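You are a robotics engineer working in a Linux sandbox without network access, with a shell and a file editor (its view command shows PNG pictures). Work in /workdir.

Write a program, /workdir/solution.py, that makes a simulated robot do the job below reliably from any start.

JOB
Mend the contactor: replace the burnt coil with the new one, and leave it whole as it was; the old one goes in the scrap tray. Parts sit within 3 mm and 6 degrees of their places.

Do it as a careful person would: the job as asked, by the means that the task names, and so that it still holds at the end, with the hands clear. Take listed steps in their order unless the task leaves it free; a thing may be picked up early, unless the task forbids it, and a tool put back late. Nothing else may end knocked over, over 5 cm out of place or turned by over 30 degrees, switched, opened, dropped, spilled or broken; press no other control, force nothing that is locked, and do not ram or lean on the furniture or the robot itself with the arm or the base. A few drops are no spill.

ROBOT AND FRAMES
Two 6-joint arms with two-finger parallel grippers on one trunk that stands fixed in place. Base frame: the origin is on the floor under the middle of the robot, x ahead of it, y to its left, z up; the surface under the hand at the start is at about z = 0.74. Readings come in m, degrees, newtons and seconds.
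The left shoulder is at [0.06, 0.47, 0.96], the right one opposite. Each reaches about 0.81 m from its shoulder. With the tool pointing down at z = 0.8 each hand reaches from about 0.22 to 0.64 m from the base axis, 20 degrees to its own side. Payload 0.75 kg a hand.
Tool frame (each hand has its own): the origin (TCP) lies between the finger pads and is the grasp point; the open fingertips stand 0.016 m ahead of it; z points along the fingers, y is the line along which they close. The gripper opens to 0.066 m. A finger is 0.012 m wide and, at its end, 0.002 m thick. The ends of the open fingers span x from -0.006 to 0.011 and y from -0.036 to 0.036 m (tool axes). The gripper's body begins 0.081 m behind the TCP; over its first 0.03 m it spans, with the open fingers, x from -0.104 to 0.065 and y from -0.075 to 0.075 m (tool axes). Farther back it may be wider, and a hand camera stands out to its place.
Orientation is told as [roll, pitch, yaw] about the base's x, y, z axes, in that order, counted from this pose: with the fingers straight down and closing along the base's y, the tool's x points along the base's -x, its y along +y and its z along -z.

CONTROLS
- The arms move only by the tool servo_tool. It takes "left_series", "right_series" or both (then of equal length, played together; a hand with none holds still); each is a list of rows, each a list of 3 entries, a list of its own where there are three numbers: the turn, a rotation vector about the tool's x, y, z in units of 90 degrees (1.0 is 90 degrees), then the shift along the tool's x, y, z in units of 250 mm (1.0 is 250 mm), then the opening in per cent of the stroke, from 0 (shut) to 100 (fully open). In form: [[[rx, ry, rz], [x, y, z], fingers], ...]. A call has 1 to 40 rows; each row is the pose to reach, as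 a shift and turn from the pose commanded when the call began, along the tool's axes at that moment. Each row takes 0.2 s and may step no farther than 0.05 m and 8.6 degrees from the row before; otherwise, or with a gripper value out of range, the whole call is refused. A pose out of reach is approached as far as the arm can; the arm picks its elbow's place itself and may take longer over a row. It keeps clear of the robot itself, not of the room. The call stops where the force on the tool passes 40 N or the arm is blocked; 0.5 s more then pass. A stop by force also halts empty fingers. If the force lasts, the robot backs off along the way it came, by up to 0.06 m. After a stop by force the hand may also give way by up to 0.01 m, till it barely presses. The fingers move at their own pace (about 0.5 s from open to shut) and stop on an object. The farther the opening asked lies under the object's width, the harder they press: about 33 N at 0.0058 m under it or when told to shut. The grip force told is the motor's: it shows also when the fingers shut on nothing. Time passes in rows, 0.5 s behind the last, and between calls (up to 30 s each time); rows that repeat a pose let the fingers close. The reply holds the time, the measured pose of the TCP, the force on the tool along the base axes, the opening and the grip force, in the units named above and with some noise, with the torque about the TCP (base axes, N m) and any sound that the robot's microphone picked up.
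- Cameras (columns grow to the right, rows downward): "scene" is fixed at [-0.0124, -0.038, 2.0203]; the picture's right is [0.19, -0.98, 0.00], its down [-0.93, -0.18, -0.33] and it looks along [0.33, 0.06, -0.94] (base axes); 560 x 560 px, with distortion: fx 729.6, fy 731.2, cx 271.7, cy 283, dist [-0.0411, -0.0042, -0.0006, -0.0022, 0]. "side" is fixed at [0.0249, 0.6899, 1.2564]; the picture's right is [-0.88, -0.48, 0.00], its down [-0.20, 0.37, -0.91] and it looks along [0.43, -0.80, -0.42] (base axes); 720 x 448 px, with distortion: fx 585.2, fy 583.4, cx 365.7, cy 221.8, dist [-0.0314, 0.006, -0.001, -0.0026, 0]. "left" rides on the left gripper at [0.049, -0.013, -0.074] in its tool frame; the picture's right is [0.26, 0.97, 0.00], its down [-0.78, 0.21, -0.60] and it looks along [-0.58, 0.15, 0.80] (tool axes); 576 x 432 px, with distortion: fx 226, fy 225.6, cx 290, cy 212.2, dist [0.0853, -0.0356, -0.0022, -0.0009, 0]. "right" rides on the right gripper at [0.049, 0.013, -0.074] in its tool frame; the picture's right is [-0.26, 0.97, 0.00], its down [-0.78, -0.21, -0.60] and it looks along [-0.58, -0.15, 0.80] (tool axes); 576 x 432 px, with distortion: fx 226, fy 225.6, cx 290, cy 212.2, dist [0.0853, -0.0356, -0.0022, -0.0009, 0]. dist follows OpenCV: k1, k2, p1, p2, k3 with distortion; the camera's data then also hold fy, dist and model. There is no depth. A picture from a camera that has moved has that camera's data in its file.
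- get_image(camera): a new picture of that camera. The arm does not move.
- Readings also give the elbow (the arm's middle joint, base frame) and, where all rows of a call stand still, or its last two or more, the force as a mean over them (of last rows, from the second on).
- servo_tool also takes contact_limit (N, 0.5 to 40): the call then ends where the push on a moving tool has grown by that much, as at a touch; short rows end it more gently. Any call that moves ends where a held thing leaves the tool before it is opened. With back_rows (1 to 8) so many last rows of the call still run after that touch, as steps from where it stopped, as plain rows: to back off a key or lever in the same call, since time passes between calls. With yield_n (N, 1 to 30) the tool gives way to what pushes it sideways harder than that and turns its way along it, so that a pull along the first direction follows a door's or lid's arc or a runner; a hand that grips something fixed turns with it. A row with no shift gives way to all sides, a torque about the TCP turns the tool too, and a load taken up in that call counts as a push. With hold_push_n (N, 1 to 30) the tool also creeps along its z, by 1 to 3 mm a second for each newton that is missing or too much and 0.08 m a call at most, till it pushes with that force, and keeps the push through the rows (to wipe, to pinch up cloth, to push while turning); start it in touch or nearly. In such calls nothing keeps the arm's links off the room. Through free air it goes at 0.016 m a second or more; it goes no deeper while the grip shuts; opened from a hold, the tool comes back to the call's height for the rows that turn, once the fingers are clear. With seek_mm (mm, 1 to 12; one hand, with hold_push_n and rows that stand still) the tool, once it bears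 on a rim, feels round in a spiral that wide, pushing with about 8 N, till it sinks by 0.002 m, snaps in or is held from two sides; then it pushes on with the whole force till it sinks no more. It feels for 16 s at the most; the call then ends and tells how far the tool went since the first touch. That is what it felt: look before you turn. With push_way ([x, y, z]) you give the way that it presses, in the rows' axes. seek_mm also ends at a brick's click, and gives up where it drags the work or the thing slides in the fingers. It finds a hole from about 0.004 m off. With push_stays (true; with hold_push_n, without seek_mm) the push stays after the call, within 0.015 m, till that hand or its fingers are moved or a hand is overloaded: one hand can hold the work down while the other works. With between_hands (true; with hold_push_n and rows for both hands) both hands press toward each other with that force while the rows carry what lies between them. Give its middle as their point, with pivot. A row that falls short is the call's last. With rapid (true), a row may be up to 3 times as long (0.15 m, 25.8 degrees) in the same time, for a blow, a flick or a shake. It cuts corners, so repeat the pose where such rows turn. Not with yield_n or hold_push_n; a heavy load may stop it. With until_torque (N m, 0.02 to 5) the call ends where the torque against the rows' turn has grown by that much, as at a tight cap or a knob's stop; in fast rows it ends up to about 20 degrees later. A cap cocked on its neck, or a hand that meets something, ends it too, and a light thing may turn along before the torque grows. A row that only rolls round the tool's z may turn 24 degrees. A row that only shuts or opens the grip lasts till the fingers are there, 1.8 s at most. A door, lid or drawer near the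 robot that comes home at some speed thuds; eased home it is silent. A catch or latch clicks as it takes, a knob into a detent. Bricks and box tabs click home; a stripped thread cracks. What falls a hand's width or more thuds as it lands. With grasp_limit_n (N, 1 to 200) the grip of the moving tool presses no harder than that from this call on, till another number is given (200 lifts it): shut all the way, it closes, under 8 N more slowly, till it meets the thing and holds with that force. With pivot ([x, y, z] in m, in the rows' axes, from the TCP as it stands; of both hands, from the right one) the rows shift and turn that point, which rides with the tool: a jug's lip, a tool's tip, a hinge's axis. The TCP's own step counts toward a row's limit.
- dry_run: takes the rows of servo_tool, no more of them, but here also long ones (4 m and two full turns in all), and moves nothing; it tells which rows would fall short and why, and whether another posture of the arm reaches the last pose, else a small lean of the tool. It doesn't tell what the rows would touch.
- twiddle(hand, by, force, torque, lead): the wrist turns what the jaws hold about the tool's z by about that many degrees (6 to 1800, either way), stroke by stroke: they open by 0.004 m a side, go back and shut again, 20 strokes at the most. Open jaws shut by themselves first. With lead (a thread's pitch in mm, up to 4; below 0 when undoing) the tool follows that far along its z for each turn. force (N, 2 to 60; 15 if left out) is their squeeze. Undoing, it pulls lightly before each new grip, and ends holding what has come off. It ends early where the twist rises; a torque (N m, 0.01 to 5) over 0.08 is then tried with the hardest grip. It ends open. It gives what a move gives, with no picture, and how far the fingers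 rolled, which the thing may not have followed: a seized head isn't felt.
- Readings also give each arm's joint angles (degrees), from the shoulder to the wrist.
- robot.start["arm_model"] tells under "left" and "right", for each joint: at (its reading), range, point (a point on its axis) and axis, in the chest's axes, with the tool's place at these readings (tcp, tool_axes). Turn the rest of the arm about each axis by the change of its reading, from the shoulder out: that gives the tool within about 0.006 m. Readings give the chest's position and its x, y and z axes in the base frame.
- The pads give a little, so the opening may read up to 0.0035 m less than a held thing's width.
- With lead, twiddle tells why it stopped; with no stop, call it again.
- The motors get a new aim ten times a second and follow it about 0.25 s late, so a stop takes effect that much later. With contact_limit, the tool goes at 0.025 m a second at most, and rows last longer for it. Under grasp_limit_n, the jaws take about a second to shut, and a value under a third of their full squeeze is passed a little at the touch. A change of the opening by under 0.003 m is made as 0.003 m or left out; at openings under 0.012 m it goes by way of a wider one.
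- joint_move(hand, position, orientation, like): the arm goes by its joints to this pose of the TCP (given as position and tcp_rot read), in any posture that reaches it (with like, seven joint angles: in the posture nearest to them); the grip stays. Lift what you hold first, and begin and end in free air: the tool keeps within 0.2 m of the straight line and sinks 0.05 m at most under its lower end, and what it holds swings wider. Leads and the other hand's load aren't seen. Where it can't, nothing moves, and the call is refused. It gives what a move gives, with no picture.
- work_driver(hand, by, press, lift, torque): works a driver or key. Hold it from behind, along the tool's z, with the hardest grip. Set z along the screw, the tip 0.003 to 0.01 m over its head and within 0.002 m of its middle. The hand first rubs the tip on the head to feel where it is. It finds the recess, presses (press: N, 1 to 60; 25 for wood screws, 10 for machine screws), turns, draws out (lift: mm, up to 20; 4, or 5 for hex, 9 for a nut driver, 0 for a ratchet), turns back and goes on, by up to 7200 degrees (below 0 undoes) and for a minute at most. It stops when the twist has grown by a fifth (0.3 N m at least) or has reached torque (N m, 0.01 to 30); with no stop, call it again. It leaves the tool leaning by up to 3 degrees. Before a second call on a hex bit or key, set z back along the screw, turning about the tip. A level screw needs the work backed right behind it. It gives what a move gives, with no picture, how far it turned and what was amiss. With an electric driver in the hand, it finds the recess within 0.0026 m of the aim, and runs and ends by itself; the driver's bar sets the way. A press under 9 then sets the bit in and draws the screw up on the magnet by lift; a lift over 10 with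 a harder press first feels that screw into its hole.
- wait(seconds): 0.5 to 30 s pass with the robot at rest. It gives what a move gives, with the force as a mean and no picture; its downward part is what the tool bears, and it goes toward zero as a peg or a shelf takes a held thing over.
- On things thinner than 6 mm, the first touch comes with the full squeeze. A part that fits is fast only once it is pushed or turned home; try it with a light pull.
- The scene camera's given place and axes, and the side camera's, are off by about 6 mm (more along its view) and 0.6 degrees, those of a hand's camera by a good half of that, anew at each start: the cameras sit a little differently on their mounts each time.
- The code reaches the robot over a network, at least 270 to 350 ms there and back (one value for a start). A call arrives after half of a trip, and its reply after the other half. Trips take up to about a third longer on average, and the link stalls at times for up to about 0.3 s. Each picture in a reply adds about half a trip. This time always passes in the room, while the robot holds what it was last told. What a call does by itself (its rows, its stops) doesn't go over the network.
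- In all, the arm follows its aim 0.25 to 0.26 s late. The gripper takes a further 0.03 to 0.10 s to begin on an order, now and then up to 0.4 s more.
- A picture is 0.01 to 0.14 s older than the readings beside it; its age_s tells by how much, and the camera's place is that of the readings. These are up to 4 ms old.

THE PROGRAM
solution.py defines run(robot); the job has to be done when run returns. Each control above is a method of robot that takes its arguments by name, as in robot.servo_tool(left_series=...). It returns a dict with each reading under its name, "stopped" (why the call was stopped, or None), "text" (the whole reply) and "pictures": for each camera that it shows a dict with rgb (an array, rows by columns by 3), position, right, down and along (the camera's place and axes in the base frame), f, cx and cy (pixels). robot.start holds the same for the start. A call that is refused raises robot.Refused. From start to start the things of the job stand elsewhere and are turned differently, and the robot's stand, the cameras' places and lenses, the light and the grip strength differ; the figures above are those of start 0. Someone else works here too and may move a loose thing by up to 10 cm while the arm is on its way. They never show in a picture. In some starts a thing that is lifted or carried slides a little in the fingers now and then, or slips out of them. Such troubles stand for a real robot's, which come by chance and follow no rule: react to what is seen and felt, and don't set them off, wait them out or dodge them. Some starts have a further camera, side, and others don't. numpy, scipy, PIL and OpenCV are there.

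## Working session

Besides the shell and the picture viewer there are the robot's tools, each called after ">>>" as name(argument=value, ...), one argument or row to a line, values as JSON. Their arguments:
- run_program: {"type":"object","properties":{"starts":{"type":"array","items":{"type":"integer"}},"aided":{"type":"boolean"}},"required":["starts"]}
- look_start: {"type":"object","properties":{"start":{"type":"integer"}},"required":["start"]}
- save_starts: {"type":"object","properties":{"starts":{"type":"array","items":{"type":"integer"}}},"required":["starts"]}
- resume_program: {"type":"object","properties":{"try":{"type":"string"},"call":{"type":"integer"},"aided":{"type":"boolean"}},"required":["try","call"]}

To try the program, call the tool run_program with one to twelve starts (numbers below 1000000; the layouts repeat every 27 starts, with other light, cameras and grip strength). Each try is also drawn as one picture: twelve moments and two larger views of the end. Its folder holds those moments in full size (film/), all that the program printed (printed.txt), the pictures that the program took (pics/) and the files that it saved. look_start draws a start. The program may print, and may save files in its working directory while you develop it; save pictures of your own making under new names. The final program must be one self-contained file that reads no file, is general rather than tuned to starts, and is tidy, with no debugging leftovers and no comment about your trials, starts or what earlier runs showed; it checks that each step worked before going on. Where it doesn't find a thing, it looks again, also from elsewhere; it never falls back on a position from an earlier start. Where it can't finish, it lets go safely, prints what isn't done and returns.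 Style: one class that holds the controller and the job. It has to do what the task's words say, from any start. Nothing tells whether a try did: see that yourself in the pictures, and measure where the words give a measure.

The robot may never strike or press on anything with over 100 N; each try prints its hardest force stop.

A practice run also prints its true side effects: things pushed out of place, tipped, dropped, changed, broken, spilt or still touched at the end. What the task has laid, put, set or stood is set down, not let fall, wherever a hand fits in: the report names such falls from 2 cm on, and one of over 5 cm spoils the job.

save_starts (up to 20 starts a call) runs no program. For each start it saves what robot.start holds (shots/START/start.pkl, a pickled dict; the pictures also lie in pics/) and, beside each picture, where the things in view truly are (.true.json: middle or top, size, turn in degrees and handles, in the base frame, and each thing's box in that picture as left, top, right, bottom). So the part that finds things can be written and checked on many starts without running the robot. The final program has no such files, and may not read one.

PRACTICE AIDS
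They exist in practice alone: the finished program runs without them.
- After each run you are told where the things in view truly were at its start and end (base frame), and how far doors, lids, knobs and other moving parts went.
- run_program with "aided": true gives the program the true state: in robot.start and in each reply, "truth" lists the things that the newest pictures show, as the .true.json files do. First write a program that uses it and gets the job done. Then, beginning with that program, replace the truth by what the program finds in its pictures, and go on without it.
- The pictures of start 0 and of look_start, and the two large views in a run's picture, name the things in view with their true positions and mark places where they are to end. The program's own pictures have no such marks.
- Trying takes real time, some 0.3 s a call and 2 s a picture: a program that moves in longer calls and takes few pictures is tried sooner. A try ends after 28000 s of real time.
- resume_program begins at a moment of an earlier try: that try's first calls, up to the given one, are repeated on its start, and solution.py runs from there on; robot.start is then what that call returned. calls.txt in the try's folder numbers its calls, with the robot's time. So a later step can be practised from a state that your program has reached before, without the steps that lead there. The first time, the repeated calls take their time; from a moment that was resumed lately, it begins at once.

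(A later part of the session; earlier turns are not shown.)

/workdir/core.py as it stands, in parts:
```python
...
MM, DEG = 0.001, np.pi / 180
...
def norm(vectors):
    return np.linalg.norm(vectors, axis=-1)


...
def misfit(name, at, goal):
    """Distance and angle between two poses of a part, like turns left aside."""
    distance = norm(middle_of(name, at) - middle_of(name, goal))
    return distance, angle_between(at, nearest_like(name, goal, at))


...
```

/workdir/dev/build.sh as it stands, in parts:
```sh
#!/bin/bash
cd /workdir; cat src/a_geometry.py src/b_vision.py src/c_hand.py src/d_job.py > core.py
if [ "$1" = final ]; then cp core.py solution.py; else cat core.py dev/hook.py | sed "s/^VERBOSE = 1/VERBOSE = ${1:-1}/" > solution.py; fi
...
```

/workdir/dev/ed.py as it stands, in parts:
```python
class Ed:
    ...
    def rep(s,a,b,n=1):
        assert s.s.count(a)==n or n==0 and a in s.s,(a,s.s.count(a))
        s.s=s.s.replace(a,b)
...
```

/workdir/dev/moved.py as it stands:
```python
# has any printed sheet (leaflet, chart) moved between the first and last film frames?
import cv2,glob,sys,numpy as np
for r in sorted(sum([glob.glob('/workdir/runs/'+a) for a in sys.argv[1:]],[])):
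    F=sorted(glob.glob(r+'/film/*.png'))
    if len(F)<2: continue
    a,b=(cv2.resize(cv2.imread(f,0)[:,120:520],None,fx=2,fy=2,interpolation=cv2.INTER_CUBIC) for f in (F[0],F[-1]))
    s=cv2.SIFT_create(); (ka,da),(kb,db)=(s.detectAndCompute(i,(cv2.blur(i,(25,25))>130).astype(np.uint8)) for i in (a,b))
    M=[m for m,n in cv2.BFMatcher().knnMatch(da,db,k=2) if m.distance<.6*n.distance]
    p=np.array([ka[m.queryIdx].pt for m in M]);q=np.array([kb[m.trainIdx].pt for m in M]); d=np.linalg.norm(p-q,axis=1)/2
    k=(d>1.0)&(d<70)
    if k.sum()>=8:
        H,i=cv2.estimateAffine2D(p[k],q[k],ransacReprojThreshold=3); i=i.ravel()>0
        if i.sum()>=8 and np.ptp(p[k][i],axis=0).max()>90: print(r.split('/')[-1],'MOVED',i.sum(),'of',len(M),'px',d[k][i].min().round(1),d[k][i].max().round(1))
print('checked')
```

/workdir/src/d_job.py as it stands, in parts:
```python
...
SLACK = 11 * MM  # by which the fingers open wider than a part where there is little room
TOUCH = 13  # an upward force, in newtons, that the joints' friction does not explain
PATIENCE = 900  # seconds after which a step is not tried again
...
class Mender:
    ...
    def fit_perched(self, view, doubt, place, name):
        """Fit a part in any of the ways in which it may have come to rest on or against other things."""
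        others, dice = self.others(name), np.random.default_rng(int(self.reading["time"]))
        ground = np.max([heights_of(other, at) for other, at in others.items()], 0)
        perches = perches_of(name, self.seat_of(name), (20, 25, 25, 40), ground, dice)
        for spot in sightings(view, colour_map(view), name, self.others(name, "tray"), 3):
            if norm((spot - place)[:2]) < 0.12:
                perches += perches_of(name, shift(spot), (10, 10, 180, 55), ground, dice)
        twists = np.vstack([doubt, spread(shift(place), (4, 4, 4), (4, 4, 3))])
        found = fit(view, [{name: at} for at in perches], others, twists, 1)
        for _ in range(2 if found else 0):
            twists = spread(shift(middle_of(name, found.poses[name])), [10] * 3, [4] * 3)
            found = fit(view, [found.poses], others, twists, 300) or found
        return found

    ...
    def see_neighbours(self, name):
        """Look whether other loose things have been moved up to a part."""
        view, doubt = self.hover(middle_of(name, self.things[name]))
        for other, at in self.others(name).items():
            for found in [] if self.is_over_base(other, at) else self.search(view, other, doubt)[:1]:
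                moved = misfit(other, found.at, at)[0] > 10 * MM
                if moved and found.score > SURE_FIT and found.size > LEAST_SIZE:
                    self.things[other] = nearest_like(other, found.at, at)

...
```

>>> run_program(
  starts=[258,259,260,261,262,263,264,265,266,267,268,269],
)

```text
start 258: the program ran to its end; ended at 413 s after 262 calls; force stops 0; side effects: none; picture: runs/063_start258/film.png
truly, at the start (base frame, m): new coil middle [0.357, -0.118, 0.755], turned 119.0 degrees; arc cover middle [0.45, 0.045, 0.809], turned -90.0 degrees; burnt coil middle [0.45, 0.045, 0.767], turned -90.0 degrees; scrap tray top [0.331, 0.011, 0.744], turned 87.0 degrees; scrap tray middle [0.331, 0.011, 0.755], turned 87.0 degrees; brown plug middle [0.335, -0.371, 0.746], turned -90.0 degrees; blue plug middle [0.375, -0.371, 0.746], turned -90.0 degrees; green plug middle [0.295, -0.383, 0.746], turned -90.0 degrees; black plug middle [0.415, -0.383, 0.746], turned -90.0 degrees; grey plug middle [0.255, -0.395, 0.746], turned -90.0 degrees
truly, at the end (base frame, m): new coil middle [0.45, 0.045, 0.767], turned -90.0 degrees; arc cover middle [0.45, 0.045, 0.809], turned -90.0 degrees; burnt coil middle [0.331, 0.011, 0.759], turned -63.0 degrees; scrap tray top [0.331, 0.011, 0.744], turned 87.0 degrees; green plug middle [0.295, -0.383, 0.746], turned -90.0 degrees; brown plug middle [0.335, -0.371, 0.746], turned -90.0 degrees; grey plug middle [0.255, -0.395, 0.746], turned -90.0 degrees; blue plug middle [0.375, -0.371, 0.746], turned -90.0 degrees; black plug middle [0.415, -0.383, 0.746], turned -90.0 degrees; wiring chart middle [0.749, -0.47, 0.873], turned -90.0 degrees
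  t=403 call 258 HEARD snap STOP None F=[-9.5, 11.3, 19.6] w=0.0
END t 412.4 calls 262 pics 49 cpu 65

start 259: the program ran to its end; ended at 495 s after 269 calls; force stops 0; side effects: none; picture: runs/063_start259/film.png
truly, at the start (base frame, m): new coil middle [0.314, -0.221, 0.755], turned 91.0 degrees; arc cover middle [0.4, 0.045, 0.809], turned -90.0 degrees; burnt coil middle [0.4, 0.045, 0.767], turned -90.0 degrees; scrap tray top [0.373, -0.114, 0.744], turned -84.0 degrees; scrap tray middle [0.373, -0.114, 0.755], turned -84.0 degrees; blue plug middle [0.325, -0.371, 0.746], turned -90.0 degrees; black plug middle [0.365, -0.383, 0.746], turned -90.0 degrees; brown plug middle [0.285, -0.371, 0.746], turned -90.0 degrees; green plug middle [0.245, -0.383, 0.746], turned -90.0 degrees; leaflet middle [0.672, 0.016, 0.873], turned -89.0 degrees; grey plug middle [0.205, -0.395, 0.746], turned -90.0 degrees
truly, at the end (base frame, m): new coil middle [0.401, 0.046, 0.767], turned -90.0 degrees; arc cover middle [0.4, 0.045, 0.809], turned -90.0 degrees; burnt coil middle [0.37, -0.114, 0.759], turned -174.0 degrees; scrap tray top [0.373, -0.114, 0.744], turned -84.0 degrees; black plug middle [0.365, -0.383, 0.746], turned -90.0 degrees; blue plug middle [0.325, -0.371, 0.746], turned -90.0 degrees; brown plug middle [0.285, -0.371, 0.746], turned -90.0 degrees; green plug middle [0.245, -0.383, 0.746], turned -90.0 degrees; grey plug middle [0.205, -0.395, 0.746], turned -90.0 degrees; wiring chart middle [0.699, -0.47, 0.873], turned -90.0 degrees; scrap tray middle [0.373, -0.114, 0.755], turned -84.0 degrees
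Trouble: the carrier left the fingers.
Trouble: the carrier left the fingers.
  t=486 call 265 HEARD snap STOP None F=[5.7, -10.9, 21.3] w=0.0
END t 495.1 calls 269 pics 53 cpu 96

start 260: the program ran to its end; ended at 442 s after 271 calls; force stops 0; side effects: none; picture: runs/063_start260/film.png
truly, at the start (base frame, m): new coil middle [0.333, 0.179, 0.755], turned -134.0 degrees; arc cover middle [0.45, 0.195, 0.809], turned -90.0 degrees; burnt coil middle [0.45, 0.195, 0.767], turned -90.0 degrees; scrap tray top [0.343, -0.031, 0.744], turned 131.0 degrees; scrap tray middle [0.343, -0.031, 0.755], turned 131.0 degrees; brown plug middle [0.335, -0.221, 0.746], turned -90.0 degrees; green plug middle [0.295, -0.233, 0.746], turned -90.0 degrees; blue plug middle [0.375, -0.221, 0.746], turned -90.0 degrees; grey plug middle [0.255, -0.245, 0.746], turned -90.0 degrees; black plug middle [0.415, -0.233, 0.746], turned -90.0 degrees; leaflet middle [0.65, 0.141, 0.873], turned -80.0 degrees
truly, at the end (base frame, m): new coil middle [0.45, 0.194, 0.767], turned -90.0 degrees; arc cover middle [0.45, 0.195, 0.809], turned -90.0 degrees; burnt coil middle [0.341, -0.029, 0.759], turned -64.0 degrees; scrap tray top [0.343, -0.031, 0.744], turned 131.0 degrees; grey plug middle [0.255, -0.245, 0.746], turned -90.0 degrees; green plug middle [0.295, -0.233, 0.746], turned -90.0 degrees; brown plug middle [0.335, -0.221, 0.746], turned -90.0 degrees; black plug middle [0.415, -0.233, 0.746], turned -90.0 degrees; blue plug middle [0.375, -0.221, 0.746], turned -90.0 degrees
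Trouble: the armature is not where it was expected.
Trouble: the armature is wedged askew in the fingers.
  t=433 call 267 HEARD snap STOP None F=[-1.7, 6.0, 20.6] w=0.0
END t 442.0 calls 271 pics 52 cpu 88

start 261: the program ran to its end; ended at 453 s after 277 calls; force stops 0; side effects: none; picture: runs/063_start261/film.png
truly, at the start (base frame, m): new coil middle [0.321, 0.001, 0.755], turned -28.0 degrees; arc cover middle [0.5, 0.145, 0.809], turned -90.0 degrees; burnt coil middle [0.5, 0.145, 0.767], turned -90.0 degrees; scrap tray top [0.505, -0.07, 0.744], turned -90.0 degrees; scrap tray middle [0.505, -0.07, 0.755], turned -90.0 degrees; brown plug middle [0.385, -0.271, 0.746], turned -90.0 degrees; green plug middle [0.345, -0.283, 0.746], turned -90.0 degrees; blue plug middle [0.425, -0.271, 0.746], turned -90.0 degrees; grey plug middle [0.305, -0.295, 0.746], turned -90.0 degrees; black plug middle [0.465, -0.283, 0.746], turned -90.0 degrees; leaflet middle [0.737, 0.201, 0.873], turned -87.0 degrees
truly, at the end (base frame, m): new coil middle [0.5, 0.145, 0.767], turned -90.0 degrees; arc cover middle [0.5, 0.145, 0.809], turned -90.0 degrees; burnt coil middle [0.503, -0.071, 0.759], turned -135.0 degrees; scrap tray top [0.505, -0.07, 0.744], turned -90.0 degrees; grey plug middle [0.305, -0.295, 0.746], turned -90.0 degrees; green plug middle [0.345, -0.283, 0.746], turned -90.0 degrees; brown plug middle [0.385, -0.271, 0.746], turned -90.0 degrees; blue plug middle [0.425, -0.271, 0.746], turned -90.0 degrees; black plug middle [0.465, -0.283, 0.746], turned -90.0 degrees
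Trouble: the armature is not where it was expected.
  t=445 call 273 HEARD snap STOP None F=[-14.2, 8.7, 16.1] w=0.0
END t 453.2 calls 277 pics 52 cpu 80

start 262: the program ran to its end; ended at 367 s after 219 calls; force stops 0; side effects: none; picture: runs/063_start262/film.png
truly, at the start (base frame, m): new coil middle [0.475, 0.024, 0.755], turned -57.0 degrees; arc cover middle [0.35, 0.045, 0.809], turned -90.0 degrees; burnt coil middle [0.35, 0.045, 0.767], turned -90.0 degrees; scrap tray top [0.357, -0.1, 0.744], turned 73.0 degrees; scrap tray middle [0.357, -0.1, 0.755], turned 73.0 degrees; blue plug middle [0.275, -0.371, 0.746], turned -90.0 degrees; black plug middle [0.315, -0.383, 0.746], turned -90.0 degrees; brown plug middle [0.235, -0.371, 0.746], turned -90.0 degrees; green plug middle [0.195, -0.383, 0.746], turned -90.0 degrees; leaflet middle [0.661, 0.042, 0.873], turned -95.0 degrees
truly, at the end (base frame, m): new coil middle [0.351, 0.044, 0.767], turned -90.0 degrees; arc cover middle [0.35, 0.045, 0.809], turned -90.0 degrees; burnt coil middle [0.356, -0.101, 0.759], turned -123.0 degrees; scrap tray top [0.357, -0.1, 0.744], turned 73.0 degrees; black plug middle [0.315, -0.383, 0.746], turned -90.0 degrees; blue plug middle [0.275, -0.371, 0.746], turned -90.0 degrees; brown plug middle [0.235, -0.371, 0.746], turned -90.0 degrees; green plug middle [0.195, -0.383, 0.746], turned -90.0 degrees; wiring chart middle [0.649, -0.47, 0.873], turned -90.0 degrees; scrap tray middle [0.357, -0.1, 0.755], turned 73.0 degrees
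  t=357 call 215 HEARD snap STOP None F=[4.9, -5.6, 21.9] w=0.0
END t 366.6 calls 219 pics 41 cpu 55

start 263: the program ran to its end; ended at 555 s after 307 calls; force stops 0; side effects: none; picture: runs/063_start263/film.png
truly, at the start (base frame, m): new coil middle [0.286, -0.177, 0.755], turned 87.0 degrees; arc cover middle [0.45, 0.045, 0.809], turned -90.0 degrees; burnt coil middle [0.45, 0.045, 0.767], turned -90.0 degrees; scrap tray top [0.455, -0.17, 0.744], turned -90.0 degrees; scrap tray middle [0.455, -0.17, 0.755], turned -90.0 degrees; brown plug middle [0.335, -0.371, 0.746], turned -90.0 degrees; blue plug middle [0.375, -0.371, 0.746], turned -90.0 degrees; green plug middle [0.295, -0.383, 0.746], turned -90.0 degrees; black plug middle [0.415, -0.383, 0.746], turned -90.0 degrees; grey plug middle [0.255, -0.395, 0.746], turned -90.0 degrees
truly, at the end (base frame, m): new coil middle [0.451, 0.044, 0.767], turned -90.0 degrees; arc cover middle [0.45, 0.045, 0.809], turned -90.0 degrees; burnt coil middle [0.455, -0.17, 0.759], turned -60.0 degrees; scrap tray top [0.455, -0.17, 0.744], turned -90.0 degrees; green plug middle [0.295, -0.383, 0.746], turned -90.0 degrees; brown plug middle [0.335, -0.371, 0.746], turned -90.0 degrees; grey plug middle [0.255, -0.395, 0.746], turned -90.0 degrees; blue plug middle [0.375, -0.371, 0.746], turned -90.0 degrees; black plug middle [0.415, -0.383, 0.746], turned -90.0 degrees; scrap tray middle [0.455, -0.17, 0.755], turned -90.0 degrees; wiring chart middle [0.749, -0.47, 0.873], turned -90.0 degrees
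Trouble: the new coil left the fingers.
  t=546 call 303 HEARD snap STOP None F=[-15.8, 15.0, 17.4] w=0.0
END t 555.3 calls 307 pics 56 cpu 120

start 264: the program ran to its end; ended at 563 s after 321 calls; force stops 0; side effects: none; picture: runs/063_start264/film.png
truly, at the start (base frame, m): new coil middle [0.34, -0.053, 0.755], turned 102.0 degrees; arc cover middle [0.45, 0.045, 0.809], turned -90.0 degrees; burnt coil middle [0.45, 0.045, 0.767], turned -90.0 degrees; scrap tray top [0.455, -0.17, 0.744], turned -90.0 degrees; scrap tray middle [0.455, -0.17, 0.755], turned -90.0 degrees; brown plug middle [0.335, -0.371, 0.746], turned -90.0 degrees; blue plug middle [0.375, -0.371, 0.746], turned -90.0 degrees; green plug middle [0.295, -0.383, 0.746], turned -90.0 degrees; leaflet middle [0.652, 0.026, 0.873], turned -93.0 degrees; black plug middle [0.415, -0.383, 0.746], turned -90.0 degrees; grey plug middle [0.255, -0.395, 0.746], turned -90.0 degrees
truly, at the end (base frame, m): new coil middle [0.45, 0.044, 0.767], turned -90.0 degrees; arc cover middle [0.45, 0.045, 0.809], turned -90.0 degrees; burnt coil middle [0.454, -0.169, 0.759], turned 121.0 degrees; scrap tray top [0.456, -0.17, 0.744], turned -90.0 degrees; green plug middle [0.295, -0.383, 0.746], turned -90.0 degrees; grey plug middle [0.255, -0.395, 0.746], turned -90.0 degrees; brown plug middle [0.335, -0.371, 0.746], turned -90.0 degrees; blue plug middle [0.375, -0.371, 0.746], turned -90.0 degrees; black plug middle [0.415, -0.383, 0.746], turned -90.0 degrees; scrap tray middle [0.456, -0.17, 0.755], turned -90.0 degrees
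Trouble: the new coil is not where it was expected.
  t=553 call 317 HEARD snap STOP None F=[-0.8, 4.4, 26.9] w=0.0
END t 562.6 calls 321 pics 59 cpu 106

start 265: the program ran to its end; ended at 389 s after 242 calls; force stops 0; side effects: none; picture: runs/063_start265/film.png
truly, at the start (base frame, m): new coil middle [0.557, -0.105, 0.755], turned -175.0 degrees; arc cover middle [0.4, 0.045, 0.809], turned -90.0 degrees; burnt coil middle [0.4, 0.045, 0.767], turned -90.0 degrees; scrap tray top [0.374, -0.089, 0.744], turned -89.0 degrees; scrap tray middle [0.374, -0.089, 0.755], turned -89.0 degrees; blue plug middle [0.325, -0.371, 0.746], turned -90.0 degrees; brown plug middle [0.285, -0.371, 0.746], turned -90.0 degrees; black plug middle [0.365, -0.383, 0.746], turned -90.0 degrees; green plug middle [0.245, -0.383, 0.746], turned -90.0 degrees; grey plug middle [0.205, -0.395, 0.746], turned -90.0 degrees; leaflet middle [0.733, 0.067, 0.873], turned -90.0 degrees
truly, at the end (base frame, m): new coil middle [0.401, 0.046, 0.767], turned -90.0 degrees; arc cover middle [0.4, 0.045, 0.809], turned -90.0 degrees; burnt coil middle [0.374, -0.086, 0.759], turned -89.0 degrees; scrap tray top [0.374, -0.089, 0.744], turned -89.0 degrees; black plug middle [0.365, -0.383, 0.746], turned -90.0 degrees; blue plug middle [0.325, -0.371, 0.746], turned -90.0 degrees; brown plug middle [0.285, -0.371, 0.746], turned -90.0 degrees; green plug middle [0.245, -0.383, 0.746], turned -90.0 degrees; grey plug middle [0.205, -0.395, 0.746], turned -90.0 degrees; wiring chart middle [0.699, -0.47, 0.873], turned -90.0 degrees
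  t=380 call 238 HEARD snap STOP None F=[-5.6, 7.5, 22.5] w=0.0
END t 388.8 calls 242 pics 44 cpu 60

start 266: the program ran to its end; ended at 543 s after 310 calls; force stops 0; side effects: none; picture: runs/063_start266/film.png
truly, at the start (base frame, m): new coil middle [0.315, 0.1, 0.755], turned 16.0 degrees; arc cover middle [0.45, 0.145, 0.809], turned -90.0 degrees; burnt coil middle [0.45, 0.145, 0.767], turned -90.0 degrees; scrap tray top [0.455, -0.07, 0.744], turned -90.0 degrees; scrap tray middle [0.455, -0.07, 0.755], turned -90.0 degrees; brown plug middle [0.335, -0.271, 0.746], turned -90.0 degrees; blue plug middle [0.375, -0.271, 0.746], turned -90.0 degrees; green plug middle [0.295, -0.283, 0.746], turned -90.0 degrees; black plug middle [0.415, -0.283, 0.746], turned -90.0 degrees; grey plug middle [0.255, -0.295, 0.746], turned -90.0 degrees; leaflet middle [0.671, 0.192, 0.873], turned -92.0 degrees
truly, at the end (base frame, m): new coil middle [0.451, 0.144, 0.767], turned -90.0 degrees; arc cover middle [0.45, 0.145, 0.809], turned -90.0 degrees; burnt coil middle [0.453, -0.07, 0.759], turned -135.0 degrees; scrap tray top [0.455, -0.07, 0.744], turned -90.0 degrees; grey plug middle [0.255, -0.295, 0.746], turned -90.0 degrees; green plug middle [0.295, -0.283, 0.746], turned -90.0 degrees; brown plug middle [0.335, -0.271, 0.746], turned -90.0 degrees; blue plug middle [0.375, -0.271, 0.746], turned -90.0 degrees; black plug middle [0.415, -0.283, 0.746], turned -90.0 degrees
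Trouble: the burnt coil left the fingers.
Trouble: the burnt coil left the fingers.
  t=534 call 306 HEARD snap STOP None F=[3.0, -0.8, 23.0] w=0.0
END t 542.5 calls 310 pics 58 cpu 108

start 267: the program ran to its end; ended at 563 s after 302 calls; force stops 0; side effects: none; picture: runs/063_start267/film.png
truly, at the start (base frame, m): new coil middle [0.368, 0.007, 0.755], turned -56.0 degrees; arc cover middle [0.5, 0.095, 0.809], turned -90.0 degrees; burnt coil middle [0.5, 0.095, 0.767], turned -90.0 degrees; scrap tray top [0.501, -0.059, 0.744], turned -38.0 degrees; scrap tray middle [0.501, -0.059, 0.755], turned -38.0 degrees; green plug middle [0.345, -0.333, 0.746], turned -90.0 degrees; brown plug middle [0.385, -0.321, 0.746], turned -90.0 degrees; grey plug middle [0.305, -0.345, 0.746], turned -90.0 degrees; blue plug middle [0.425, -0.321, 0.746], turned -90.0 degrees; black plug middle [0.465, -0.333, 0.746], turned -90.0 degrees
truly, at the end (base frame, m): new coil middle [0.501, 0.095, 0.767], turned -90.0 degrees; arc cover middle [0.5, 0.095, 0.809], turned -90.0 degrees; burnt coil middle [0.501, -0.06, 0.759], turned -53.0 degrees; scrap tray top [0.501, -0.059, 0.744], turned -38.0 degrees; grey plug middle [0.305, -0.345, 0.746], turned -90.0 degrees; green plug middle [0.345, -0.333, 0.746], turned -90.0 degrees; brown plug middle [0.385, -0.321, 0.746], turned -90.0 degrees; blue plug middle [0.425, -0.321, 0.746], turned -90.0 degrees; black plug middle [0.465, -0.333, 0.746], turned -90.0 degrees
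Trouble: the armature left the fingers.
Trouble: the carrier left the fingers.
  t=552 call 298 HEARD snap STOP None F=[6.2, -0.1, 18.3] w=0.0
END t 562.5 calls 302 pics 55 cpu 82

start 268: the program ran to its end; ended at 873 s after 446 calls; force stops 0; side effects: none; picture: runs/063_start268/film.png
truly, at the start (base frame, m): new coil middle [0.528, -0.039, 0.755], turned 29.0 degrees; arc cover middle [0.5, 0.145, 0.809], turned -90.0 degrees; burnt coil middle [0.5, 0.145, 0.767], turned -90.0 degrees; scrap tray top [0.356, -0.087, 0.744], turned -142.0 degrees; scrap tray middle [0.356, -0.087, 0.755], turned -142.0 degrees; green plug middle [0.345, -0.283, 0.746], turned -90.0 degrees; grey plug middle [0.305, -0.295, 0.746], turned -90.0 degrees; brown plug middle [0.385, -0.271, 0.746], turned -90.0 degrees; blue plug middle [0.425, -0.271, 0.746], turned -90.0 degrees; black plug middle [0.465, -0.283, 0.746], turned -90.0 degrees
truly, at the end (base frame, m): new coil middle [0.5, 0.145, 0.767], turned -90.0 degrees; arc cover middle [0.5, 0.145, 0.809], turned -90.0 degrees; burnt coil middle [0.356, -0.087, 0.759], turned -50.0 degrees; scrap tray top [0.356, -0.087, 0.744], turned -142.0 degrees; grey plug middle [0.305, -0.295, 0.746], turned -90.0 degrees; green plug middle [0.345, -0.283, 0.746], turned -90.0 degrees; brown plug middle [0.385, -0.271, 0.746], turned -90.0 degrees; blue plug middle [0.425, -0.271, 0.746], turned -90.0 degrees; black plug middle [0.465, -0.283, 0.746], turned -90.0 degrees
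Trouble: the armature left the fingers.
Trouble: the armature can't be taken as it lies.
Trouble: the armature can't be taken as it lies.
Trouble: the armature can't be taken as it lies.
Trouble: the armature had to be pushed into the open.
  t=864 call 442 HEARD snap STOP None F=[5.8, -0.8, 21.4] w=0.0
END t 872.6 calls 446 pics 89 cpu 230

start 269: the program ran to its end; ended at 391 s after 252 calls; force stops 0; side effects: none; picture: runs/063_start269/film.png
truly, at the start (base frame, m): new coil middle [0.316, -0.001, 0.755], turned -69.0 degrees; arc cover middle [0.45, 0.095, 0.809], turned -90.0 degrees; burnt coil middle [0.45, 0.095, 0.767], turned -90.0 degrees; scrap tray top [0.455, -0.12, 0.744], turned -90.0 degrees; scrap tray middle [0.455, -0.12, 0.755], turned -90.0 degrees; brown plug middle [0.335, -0.321, 0.746], turned -90.0 degrees; blue plug middle [0.375, -0.321, 0.746], turned -90.0 degrees; green plug middle [0.295, -0.333, 0.746], turned -90.0 degrees; black plug middle [0.415, -0.333, 0.746], turned -90.0 degrees; grey plug middle [0.255, -0.345, 0.746], turned -90.0 degrees; leaflet middle [0.689, 0.028, 0.873], turned -90.0 degrees
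truly, at the end (base frame, m): new coil middle [0.45, 0.095, 0.767], turned -90.0 degrees; arc cover middle [0.45, 0.095, 0.809], turned -90.0 degrees; burnt coil middle [0.454, -0.12, 0.759], turned -135.0 degrees; scrap tray top [0.455, -0.12, 0.744], turned -90.0 degrees; green plug middle [0.295, -0.333, 0.746], turned -90.0 degrees; brown plug middle [0.335, -0.321, 0.746], turned -90.0 degrees; blue plug middle [0.375, -0.321, 0.746], turned -90.0 degrees; grey plug middle [0.255, -0.345, 0.746], turned -90.0 degrees; black plug middle [0.415, -0.333, 0.746], turned -90.0 degrees; scrap tray middle [0.455, -0.12, 0.755], turned -90.0 degrees; wiring chart middle [0.749, -0.42, 0.873], turned -90.0 degrees
  t=382 call 248 HEARD snap STOP None F=[2.2, -1.2, 23.1] w=0.0
END t 390.4 calls 252 pics 46 cpu 60
```

```bash
cd /workdir; python3 dev/moved.py '063*'; cp -r src src_v063; grep -v '^     mv\|^   fit\|mount' runs/063_start268/log.txt | grep -A70 -m1 Trouble | cut -c1-200 | grep -v "SEARCH \(tray\|cover\|carrier\|burnt\|new\)" | head -48
```

```text
checked
Trouble: the new coil is not where it was expected.
  t=226 p21 SEARCH armature 0.64/135 [ 458.49 -124.61] up=[0. 0. 1.]; 0.61/125 [ 433.77 -125.3 ] up=[0. 0. 1.]; 0.27/86 [727.41 -42.93] up=[0. 0. 1.];
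  t=226 NEIGHBOURS {'armature': array([  95.5 , -443.92,    0.  ])}
t=226 call 111 p22 PLAN new coil->seat right via=aside up=[0. 0. 1.]>[0. 0. 1.] from [ 494.47 -113.33  770.03] lean 15 span 0.510 roll -2 to [319.42  57.83 770.03] lean 15 span 0.538 roll -18
Trouble: the new coil does not lie as was thought.
  t=257 p24 SEARCH armature 0.59/128 [ 447.07 -124.62] up=[0. 0. 1.]; 0.57/134 [ 449.67 -124.42] up=[0. 0. 1.]; 0.28/65 [714.69 -58.15] up=[0. 0. 1.];
  t=257 NEIGHBOURS {}
t=257 call 121 p25 PLAN new coil->seat right via=aside up=[-0.  0.  1.]>[0. 0. 1.] from [502.39 -94.03 770.03] lean 15 span 0.529 roll -3 to [319.42  57.83 770.03] lean 15 span 0.538 roll -18
  t=290 descend touch=False e=[ 0.14  0.22 -0.32] F=[-6.6, -6.4, 5.5]
  t=291 grip 47.3 F=[-9.5, -6.6, 5.6] skew=[ 3.18  1.74 -3.22] off=[ 5.76 24.12  2.82] bias=[0. 0. 0. 0. 0. 0.]
  t=303 descend touch=True e=[ 1.81  2.7  23.3 ] F=[-5.0, -13.5, 11.6]
t=309 call 146 p29 PLAN new coil->seat left via=seat up=[-0. -0.  1.]>[0. 0. 1.] from [320.18  57.7  769.29] lean -10 span 0.511 roll 42 to [495.74 162.29 781.29] lean -10 span 0.514 roll -118
  t=334 descend touch=False e=[-0.14  1.81 -0.14] F=[-5.7, 11.0, 4.3]
  t=340 grip 47.3 F=[-0.2, 1.3, 4.6] skew=[ 0.45  0.03 -0.02] off=[-18.24   8.07   1.64] bias=[-0.52 -0.    0.12  2.88 -3.45  0.53]
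  t=348 call 165 HEARD None STOP stopped in row 23 (left hand): the held thing left the tool; the commanded pose is now the measured one F=[2.1, -2.9, 0.7] w=0.0
Trouble: the new coil left the fingers.
t=366 call 173 p34 PLAN new coil->seat left via=aside up=[0. 0. 1.]>[0. 0. 1.] from [398.84  68.73 770.16] lean 10 span 0.501 roll 53 to [359.83 300.64 770.16] lean 10 span 0.321 roll 63
  t=395 descend touch=False e=[-0.39  0.11  0.38] F=[-8.2, 8.6, 5.4]
  t=396 grip 45.4 F=[-8.2, 10.0, 5.5] skew=[-0.06  0.02 -0.05] off=[-16.72  10.99   3.13] bias=[-0.88  0.08  0.1   2.85 -3.63  0.25]
  t=403 descend touch=True e=[ 0.91  0.22 41.11] F=[-6.0, 3.9, 18.5]
t=409 call 191 p38 PLAN new coil->seat left via=seat up=[-0.  0.  1.]>[0. 0. 1.] from [367.17 302.07 768.74] lean -15 span 0.389 roll -32 to [495.73 163.78 780.74] lean -15 span 0.505 roll -113
  t=424 descend touch=False e=[ 1.29 -1.05  0.27] F=[4.0, -2.0, 4.8]
  t=429 grip 47.3 F=[7.8, -3.9, 0.4] skew=[-0.61  0.42 -0.08] off=[-19.04  10.37 -13.26] bias=[-0.88  0.08  0.1   2.85 -3.63  0.25]
  t=443 p42 entered [-0.68  0.92 29.05] [ 0.84 -0.42  0.09]
  t=452 descend touch=True e=[ 0.38 -0.6   9.48] F=[-12.7, 9.1, 10.7]
  t=452 sunk True [ 0.64 -0.2   1.39] [ 0.76 -0.48  0.06]
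  t=458 SEATED? new coil [0.31 0.3  0.07] [0.02 0.01 0.14]
t=458 call 225 p44 PLAN armature->seat right via=aside up=[0. 0. 1.]>[0. 0. 1.] from [ 457.83 -124.63  764.16] lean 10 span 0.500 roll 45 to [319.83  39.36 764.16] lean 10 span 0.538 roll -17
  t=483 descend touch=False e=[-0.25 -0.13  3.27] F=[-10.8, -8.9, 11.0]
  t=487 grip 0.0 F=[11.2, 11.0, -7.7] skew=[ 1.98  1.54 -3.23] off=[ 5.76 24.12 11.43] bias=[0. 0. 0. 0. 0. 0.]
Trouble: the armature is not between the fingers.
  t=498 p46 SEARCH armature 0.78/81 [363.73 323.15] up=[0. 0. 1.]; 0.77/81 [363.62 321.38] up=[0. 0. 1.]; 0.39/88 [641.43 342.11] up=[0. 0. 1.];
  t=503 p47 SEARCH armature 0.75/176 [361.19 326.18] up=[0. 0. 1.]; 0.75/176 [361.14 326.28] up=[0. 0. 1.]; 0.75/176 [361.18 326.18] up=[0. 0. 1.];
  t=509 NEIGHBOURS {}
t=509 call 250 p49 PLAN armature->seat left via=seat up=[0. 0. 1.]>[0. 0. 1.] from [360.99 334.68 762.06] lean -20 span 0.307 roll -76 to [495.73 165.21 808.16] lean -20 span 0.497 roll -110
  t=537 descend touch=True e=[-0.6  -0.22  5.17] F=[-6.5, 7.5, 24.7]
  t=540 descend touch=False e=[ 2.96 -1.06  2.82] F=[5.9, -1.3, -8.5]
  t=544 grip 19.5 F=[-4.1, -0.1, 4.4] skew=[-0.43  0.37 -0.08] off=[-18.61  11.35   3.25] bias=[-0.95  0.04  0.16  2.64 -3.72  0.33]
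  t=545 p51 grip moved [ 4.18 -0.39  1.99] [-0.54 -3.83  0.22]
  t=548 call 273 HEARD None STOP stopped in row 5 (left hand): the held thing left the tool; the commanded pose is now the measured one F=[-4.6, 1.3, -0.9] w=0.0
Trouble: the armature left the fingers.
  t=559 p52 SEARCH armature 0.90/68 [438.99 295.8 ] up=[0. 0. 1.]; 0.87/69 [439.07 293.66] up=[0. 0. 1.]; 0.37/88 [641.73 343.64] up=[0. 0. 1.];
  t=564 p53 SEARCH armature 0.75/151 [437.57 295.46] up=[0. 0. 1.]; 0.75/151 [437.61 295.48] up=[0. 0. 1.]; 0.75/151 [437.61 295.5 ] up=[0. 0. 1.];
Trouble: the armature can't be taken as it lies.
  t=576 p54 SEARCH armature 0.87/68 [439.03 293.87] up=[0. 0. 1.]; 0.36/88 [641.5  341.97] up=[0. 0. 1.];
  t=581 p55 SEARCH armature 0.75/157 [437.45 296.36] up=[0. 0. 1.]; 0.75/157 [437.44 296.35] up=[0. 0. 1.]; 0.75/157 [437.43 296.34] up=[0. 0. 1.];
  t=587 NEIGHBOURS {}
Trouble: the armature can't be taken as it lies.
```

View /workdir/runs/063_start268/film.png

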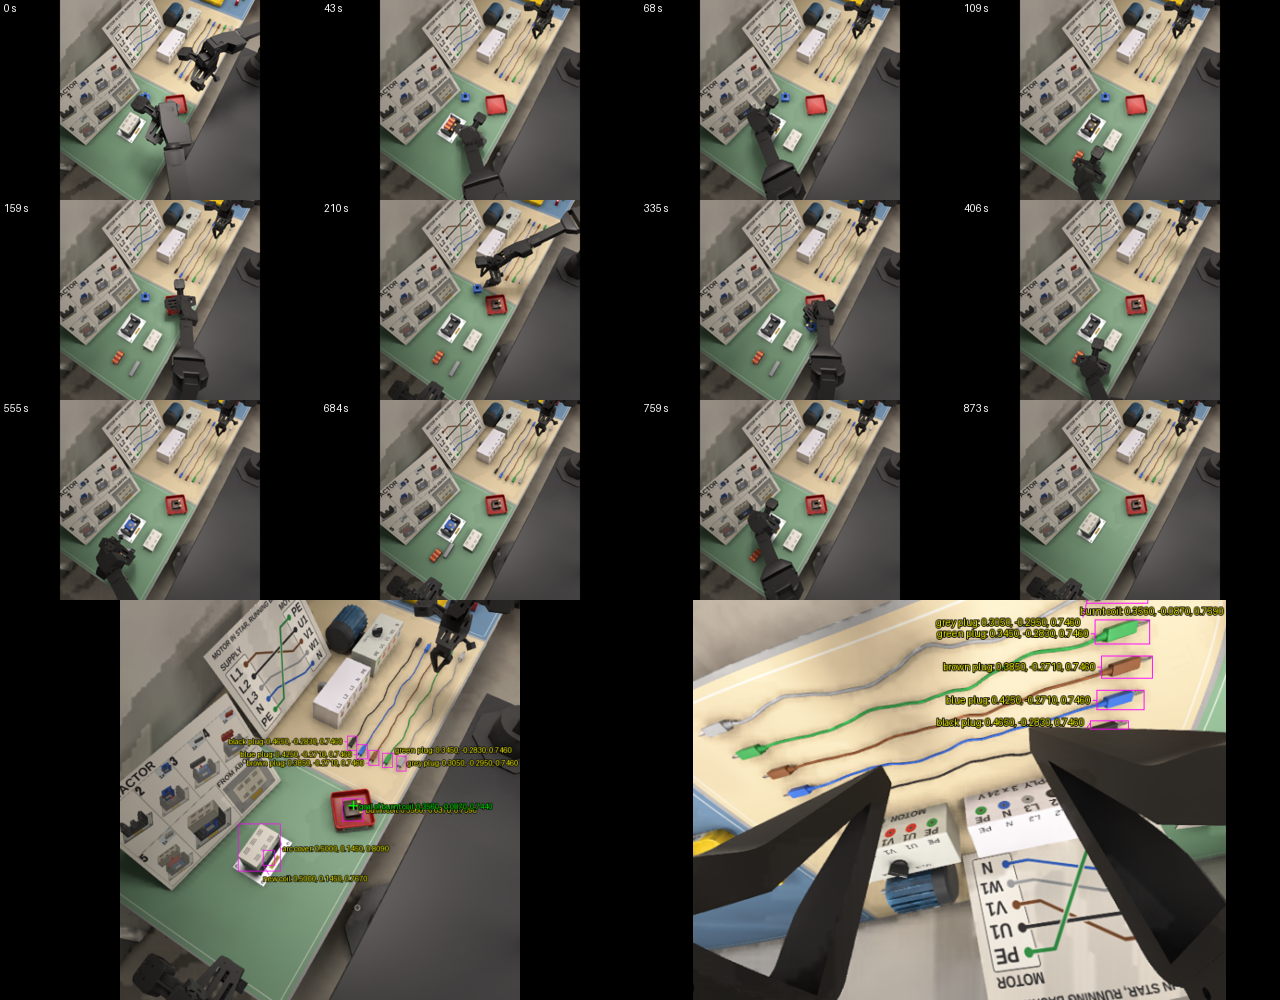

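```bash
cd /workdir; grep -h "NEIGHBOURS {'" runs/06[1-3]*/log.txt /dev/null | head; grep -l "NEIGHBOURS {'" runs/06[1-3]*/log.txt; python3 - <<'EOF'
exec(open('/workdir/dev/ed.py').read())
with Ed('src/d_job.py') as e:
    e.rep("""                moved = misfit(other, found.at, at)[0] > 10 * MM
""","""                moved = 10 * MM < misfit(other, found.at, at)[0] < STRAY
""")
    e.rep("""            if norm((spot - place)[:2]) < 0.12:
""","""            if norm((spot - place)[:2]) < STRAY:
""")
    e.rep("""TOUCH = 13 ""","""STRAY = 0.12  # how far a thing is likely to end up from where it was moved or fell
TOUCH = 13 """)
EOF
dev/build.sh 2; grep -v '^     mv\|^   fit\|mount' runs/063_start260/log.txt | grep -A22 -m1 Trouble | cut -c1-200 | grep -v "SEARCH \(tray\|burnt\|new\)"
```

```text
  t=446 NEIGHBOURS {'tray': array([-10.18,  -4.2 ,   0.  ])}
  t=293 NEIGHBOURS {'tray': array([-7.81, 16.74, -0.  ])}
  t=226 NEIGHBOURS {'armature': array([  95.5 , -443.92,    0.  ])}
runs/062_start257/log.txt
runs/063_start264/log.txt
runs/063_start268/log.txt
1648 core.py
Trouble: the armature is not where it was expected.
  t=213 p24 SEARCH armature 0.90/105 [248.16  14.4 ] up=[0. 0. 1.]; 0.87/105 [248.18  12.9 ] up=[0. 0. 1.]; 0.53/95 [550.62 292.66] up=[0. 0. 1.];
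  t=220 p25 SEARCH armature 0.84/179 [254.02  10.33] up=[0. 0. 1.]; 0.80/181 [253.67   9.14] up=[0. 0. 1.]; 0.79/180 [253.6   9.4] up=[0. 0. 1.];
  t=235 p26 SEARCH cover 0.91/36 [592.77  73.49] up=[0. 0. 1.]; 0.83/42 [611.19  77.21] up=[0. 0. 1.];
  t=235 p26 SEARCH carrier 0.50/63 [ 376.59 -105.33] up=[0. 0. 1.]; 0.54/39 [415.02 -74.43] up=[0. 0. 1.];
  t=235 NEIGHBOURS {}
t=235 call 137 p27 PLAN armature->seat left via=seat up=[0. 0. 1.]>[0. 0. 1.] from [259.82   7.87 766.19] lean -0 span 0.527 roll 35 to [475.11 190.14 812.29] lean -0 span 0.549 roll 62
  t=267 descend touch=True e=[-0.83  1.35 23.87] F=[-0.5, 1.9, 12.4]
  t=270 descend touch=False e=[ 1.28 -2.    5.55] F=[-1.2, 4.2, -4.6]
  t=275 grip 21.1 F=[-6.0, 10.8, 5.9] skew=[0.2  0.39 0.09] off=[18.9  -3.71  4.79] bias=[ 0.92  0.06 -0.02 -1.53  0.67 -0.45]
Trouble: the armature is wedged askew in the fingers.
  t=277 p29 grip moved [0.98 1.72 0.01] [0.02 0.13 0.09]
  t=282 p30 grip moved [-1.81  0.56  1.54] [ 0.07 -3.04  0.37]
  t=288 descend touch=True e=[-1.16  0.02 25.  ] F=[-4.9, 5.4, 14.3]
t=296 call 171 p32 PLAN armature->seat left via=seat up=[-0. -0.  1.]>[0. 0. 1.] from [338.2  136.22 764.  ] lean 0 span 0.435 roll 24 to [469.32 190.17 810.1 ] lean -0 span 0.498 roll 55
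  t=307 descend touch=False e=[-0.24 -1.01  1.3 ] F=[2.0, -1.3, 4.8]
  t=309 grip 19.5 F=[-2.6, 3.0, 6.4] skew=[-0.1  -0.08  0.1 ] off=[18.99 -3.67  6.42] bias=[ 0.92  0.06 -0.02 -1.53  0.67 -0.45]
  t=311 p34 grip moved [-0.21  0.63 -1.82] [ 0.01 -0.17  0.55]
  t=315 p35 grip moved [ 1.02 -0.74 -1.1 ] [ 0.   -0.06 -0.19]
  t=321 p36 entered [-1.33  0.42  6.71] [-0.15  1.12  0.06]
  t=324 descend touch=True e=[0.83 0.15 8.2 ] F=[-7.1, 5.9, 14.0]
```

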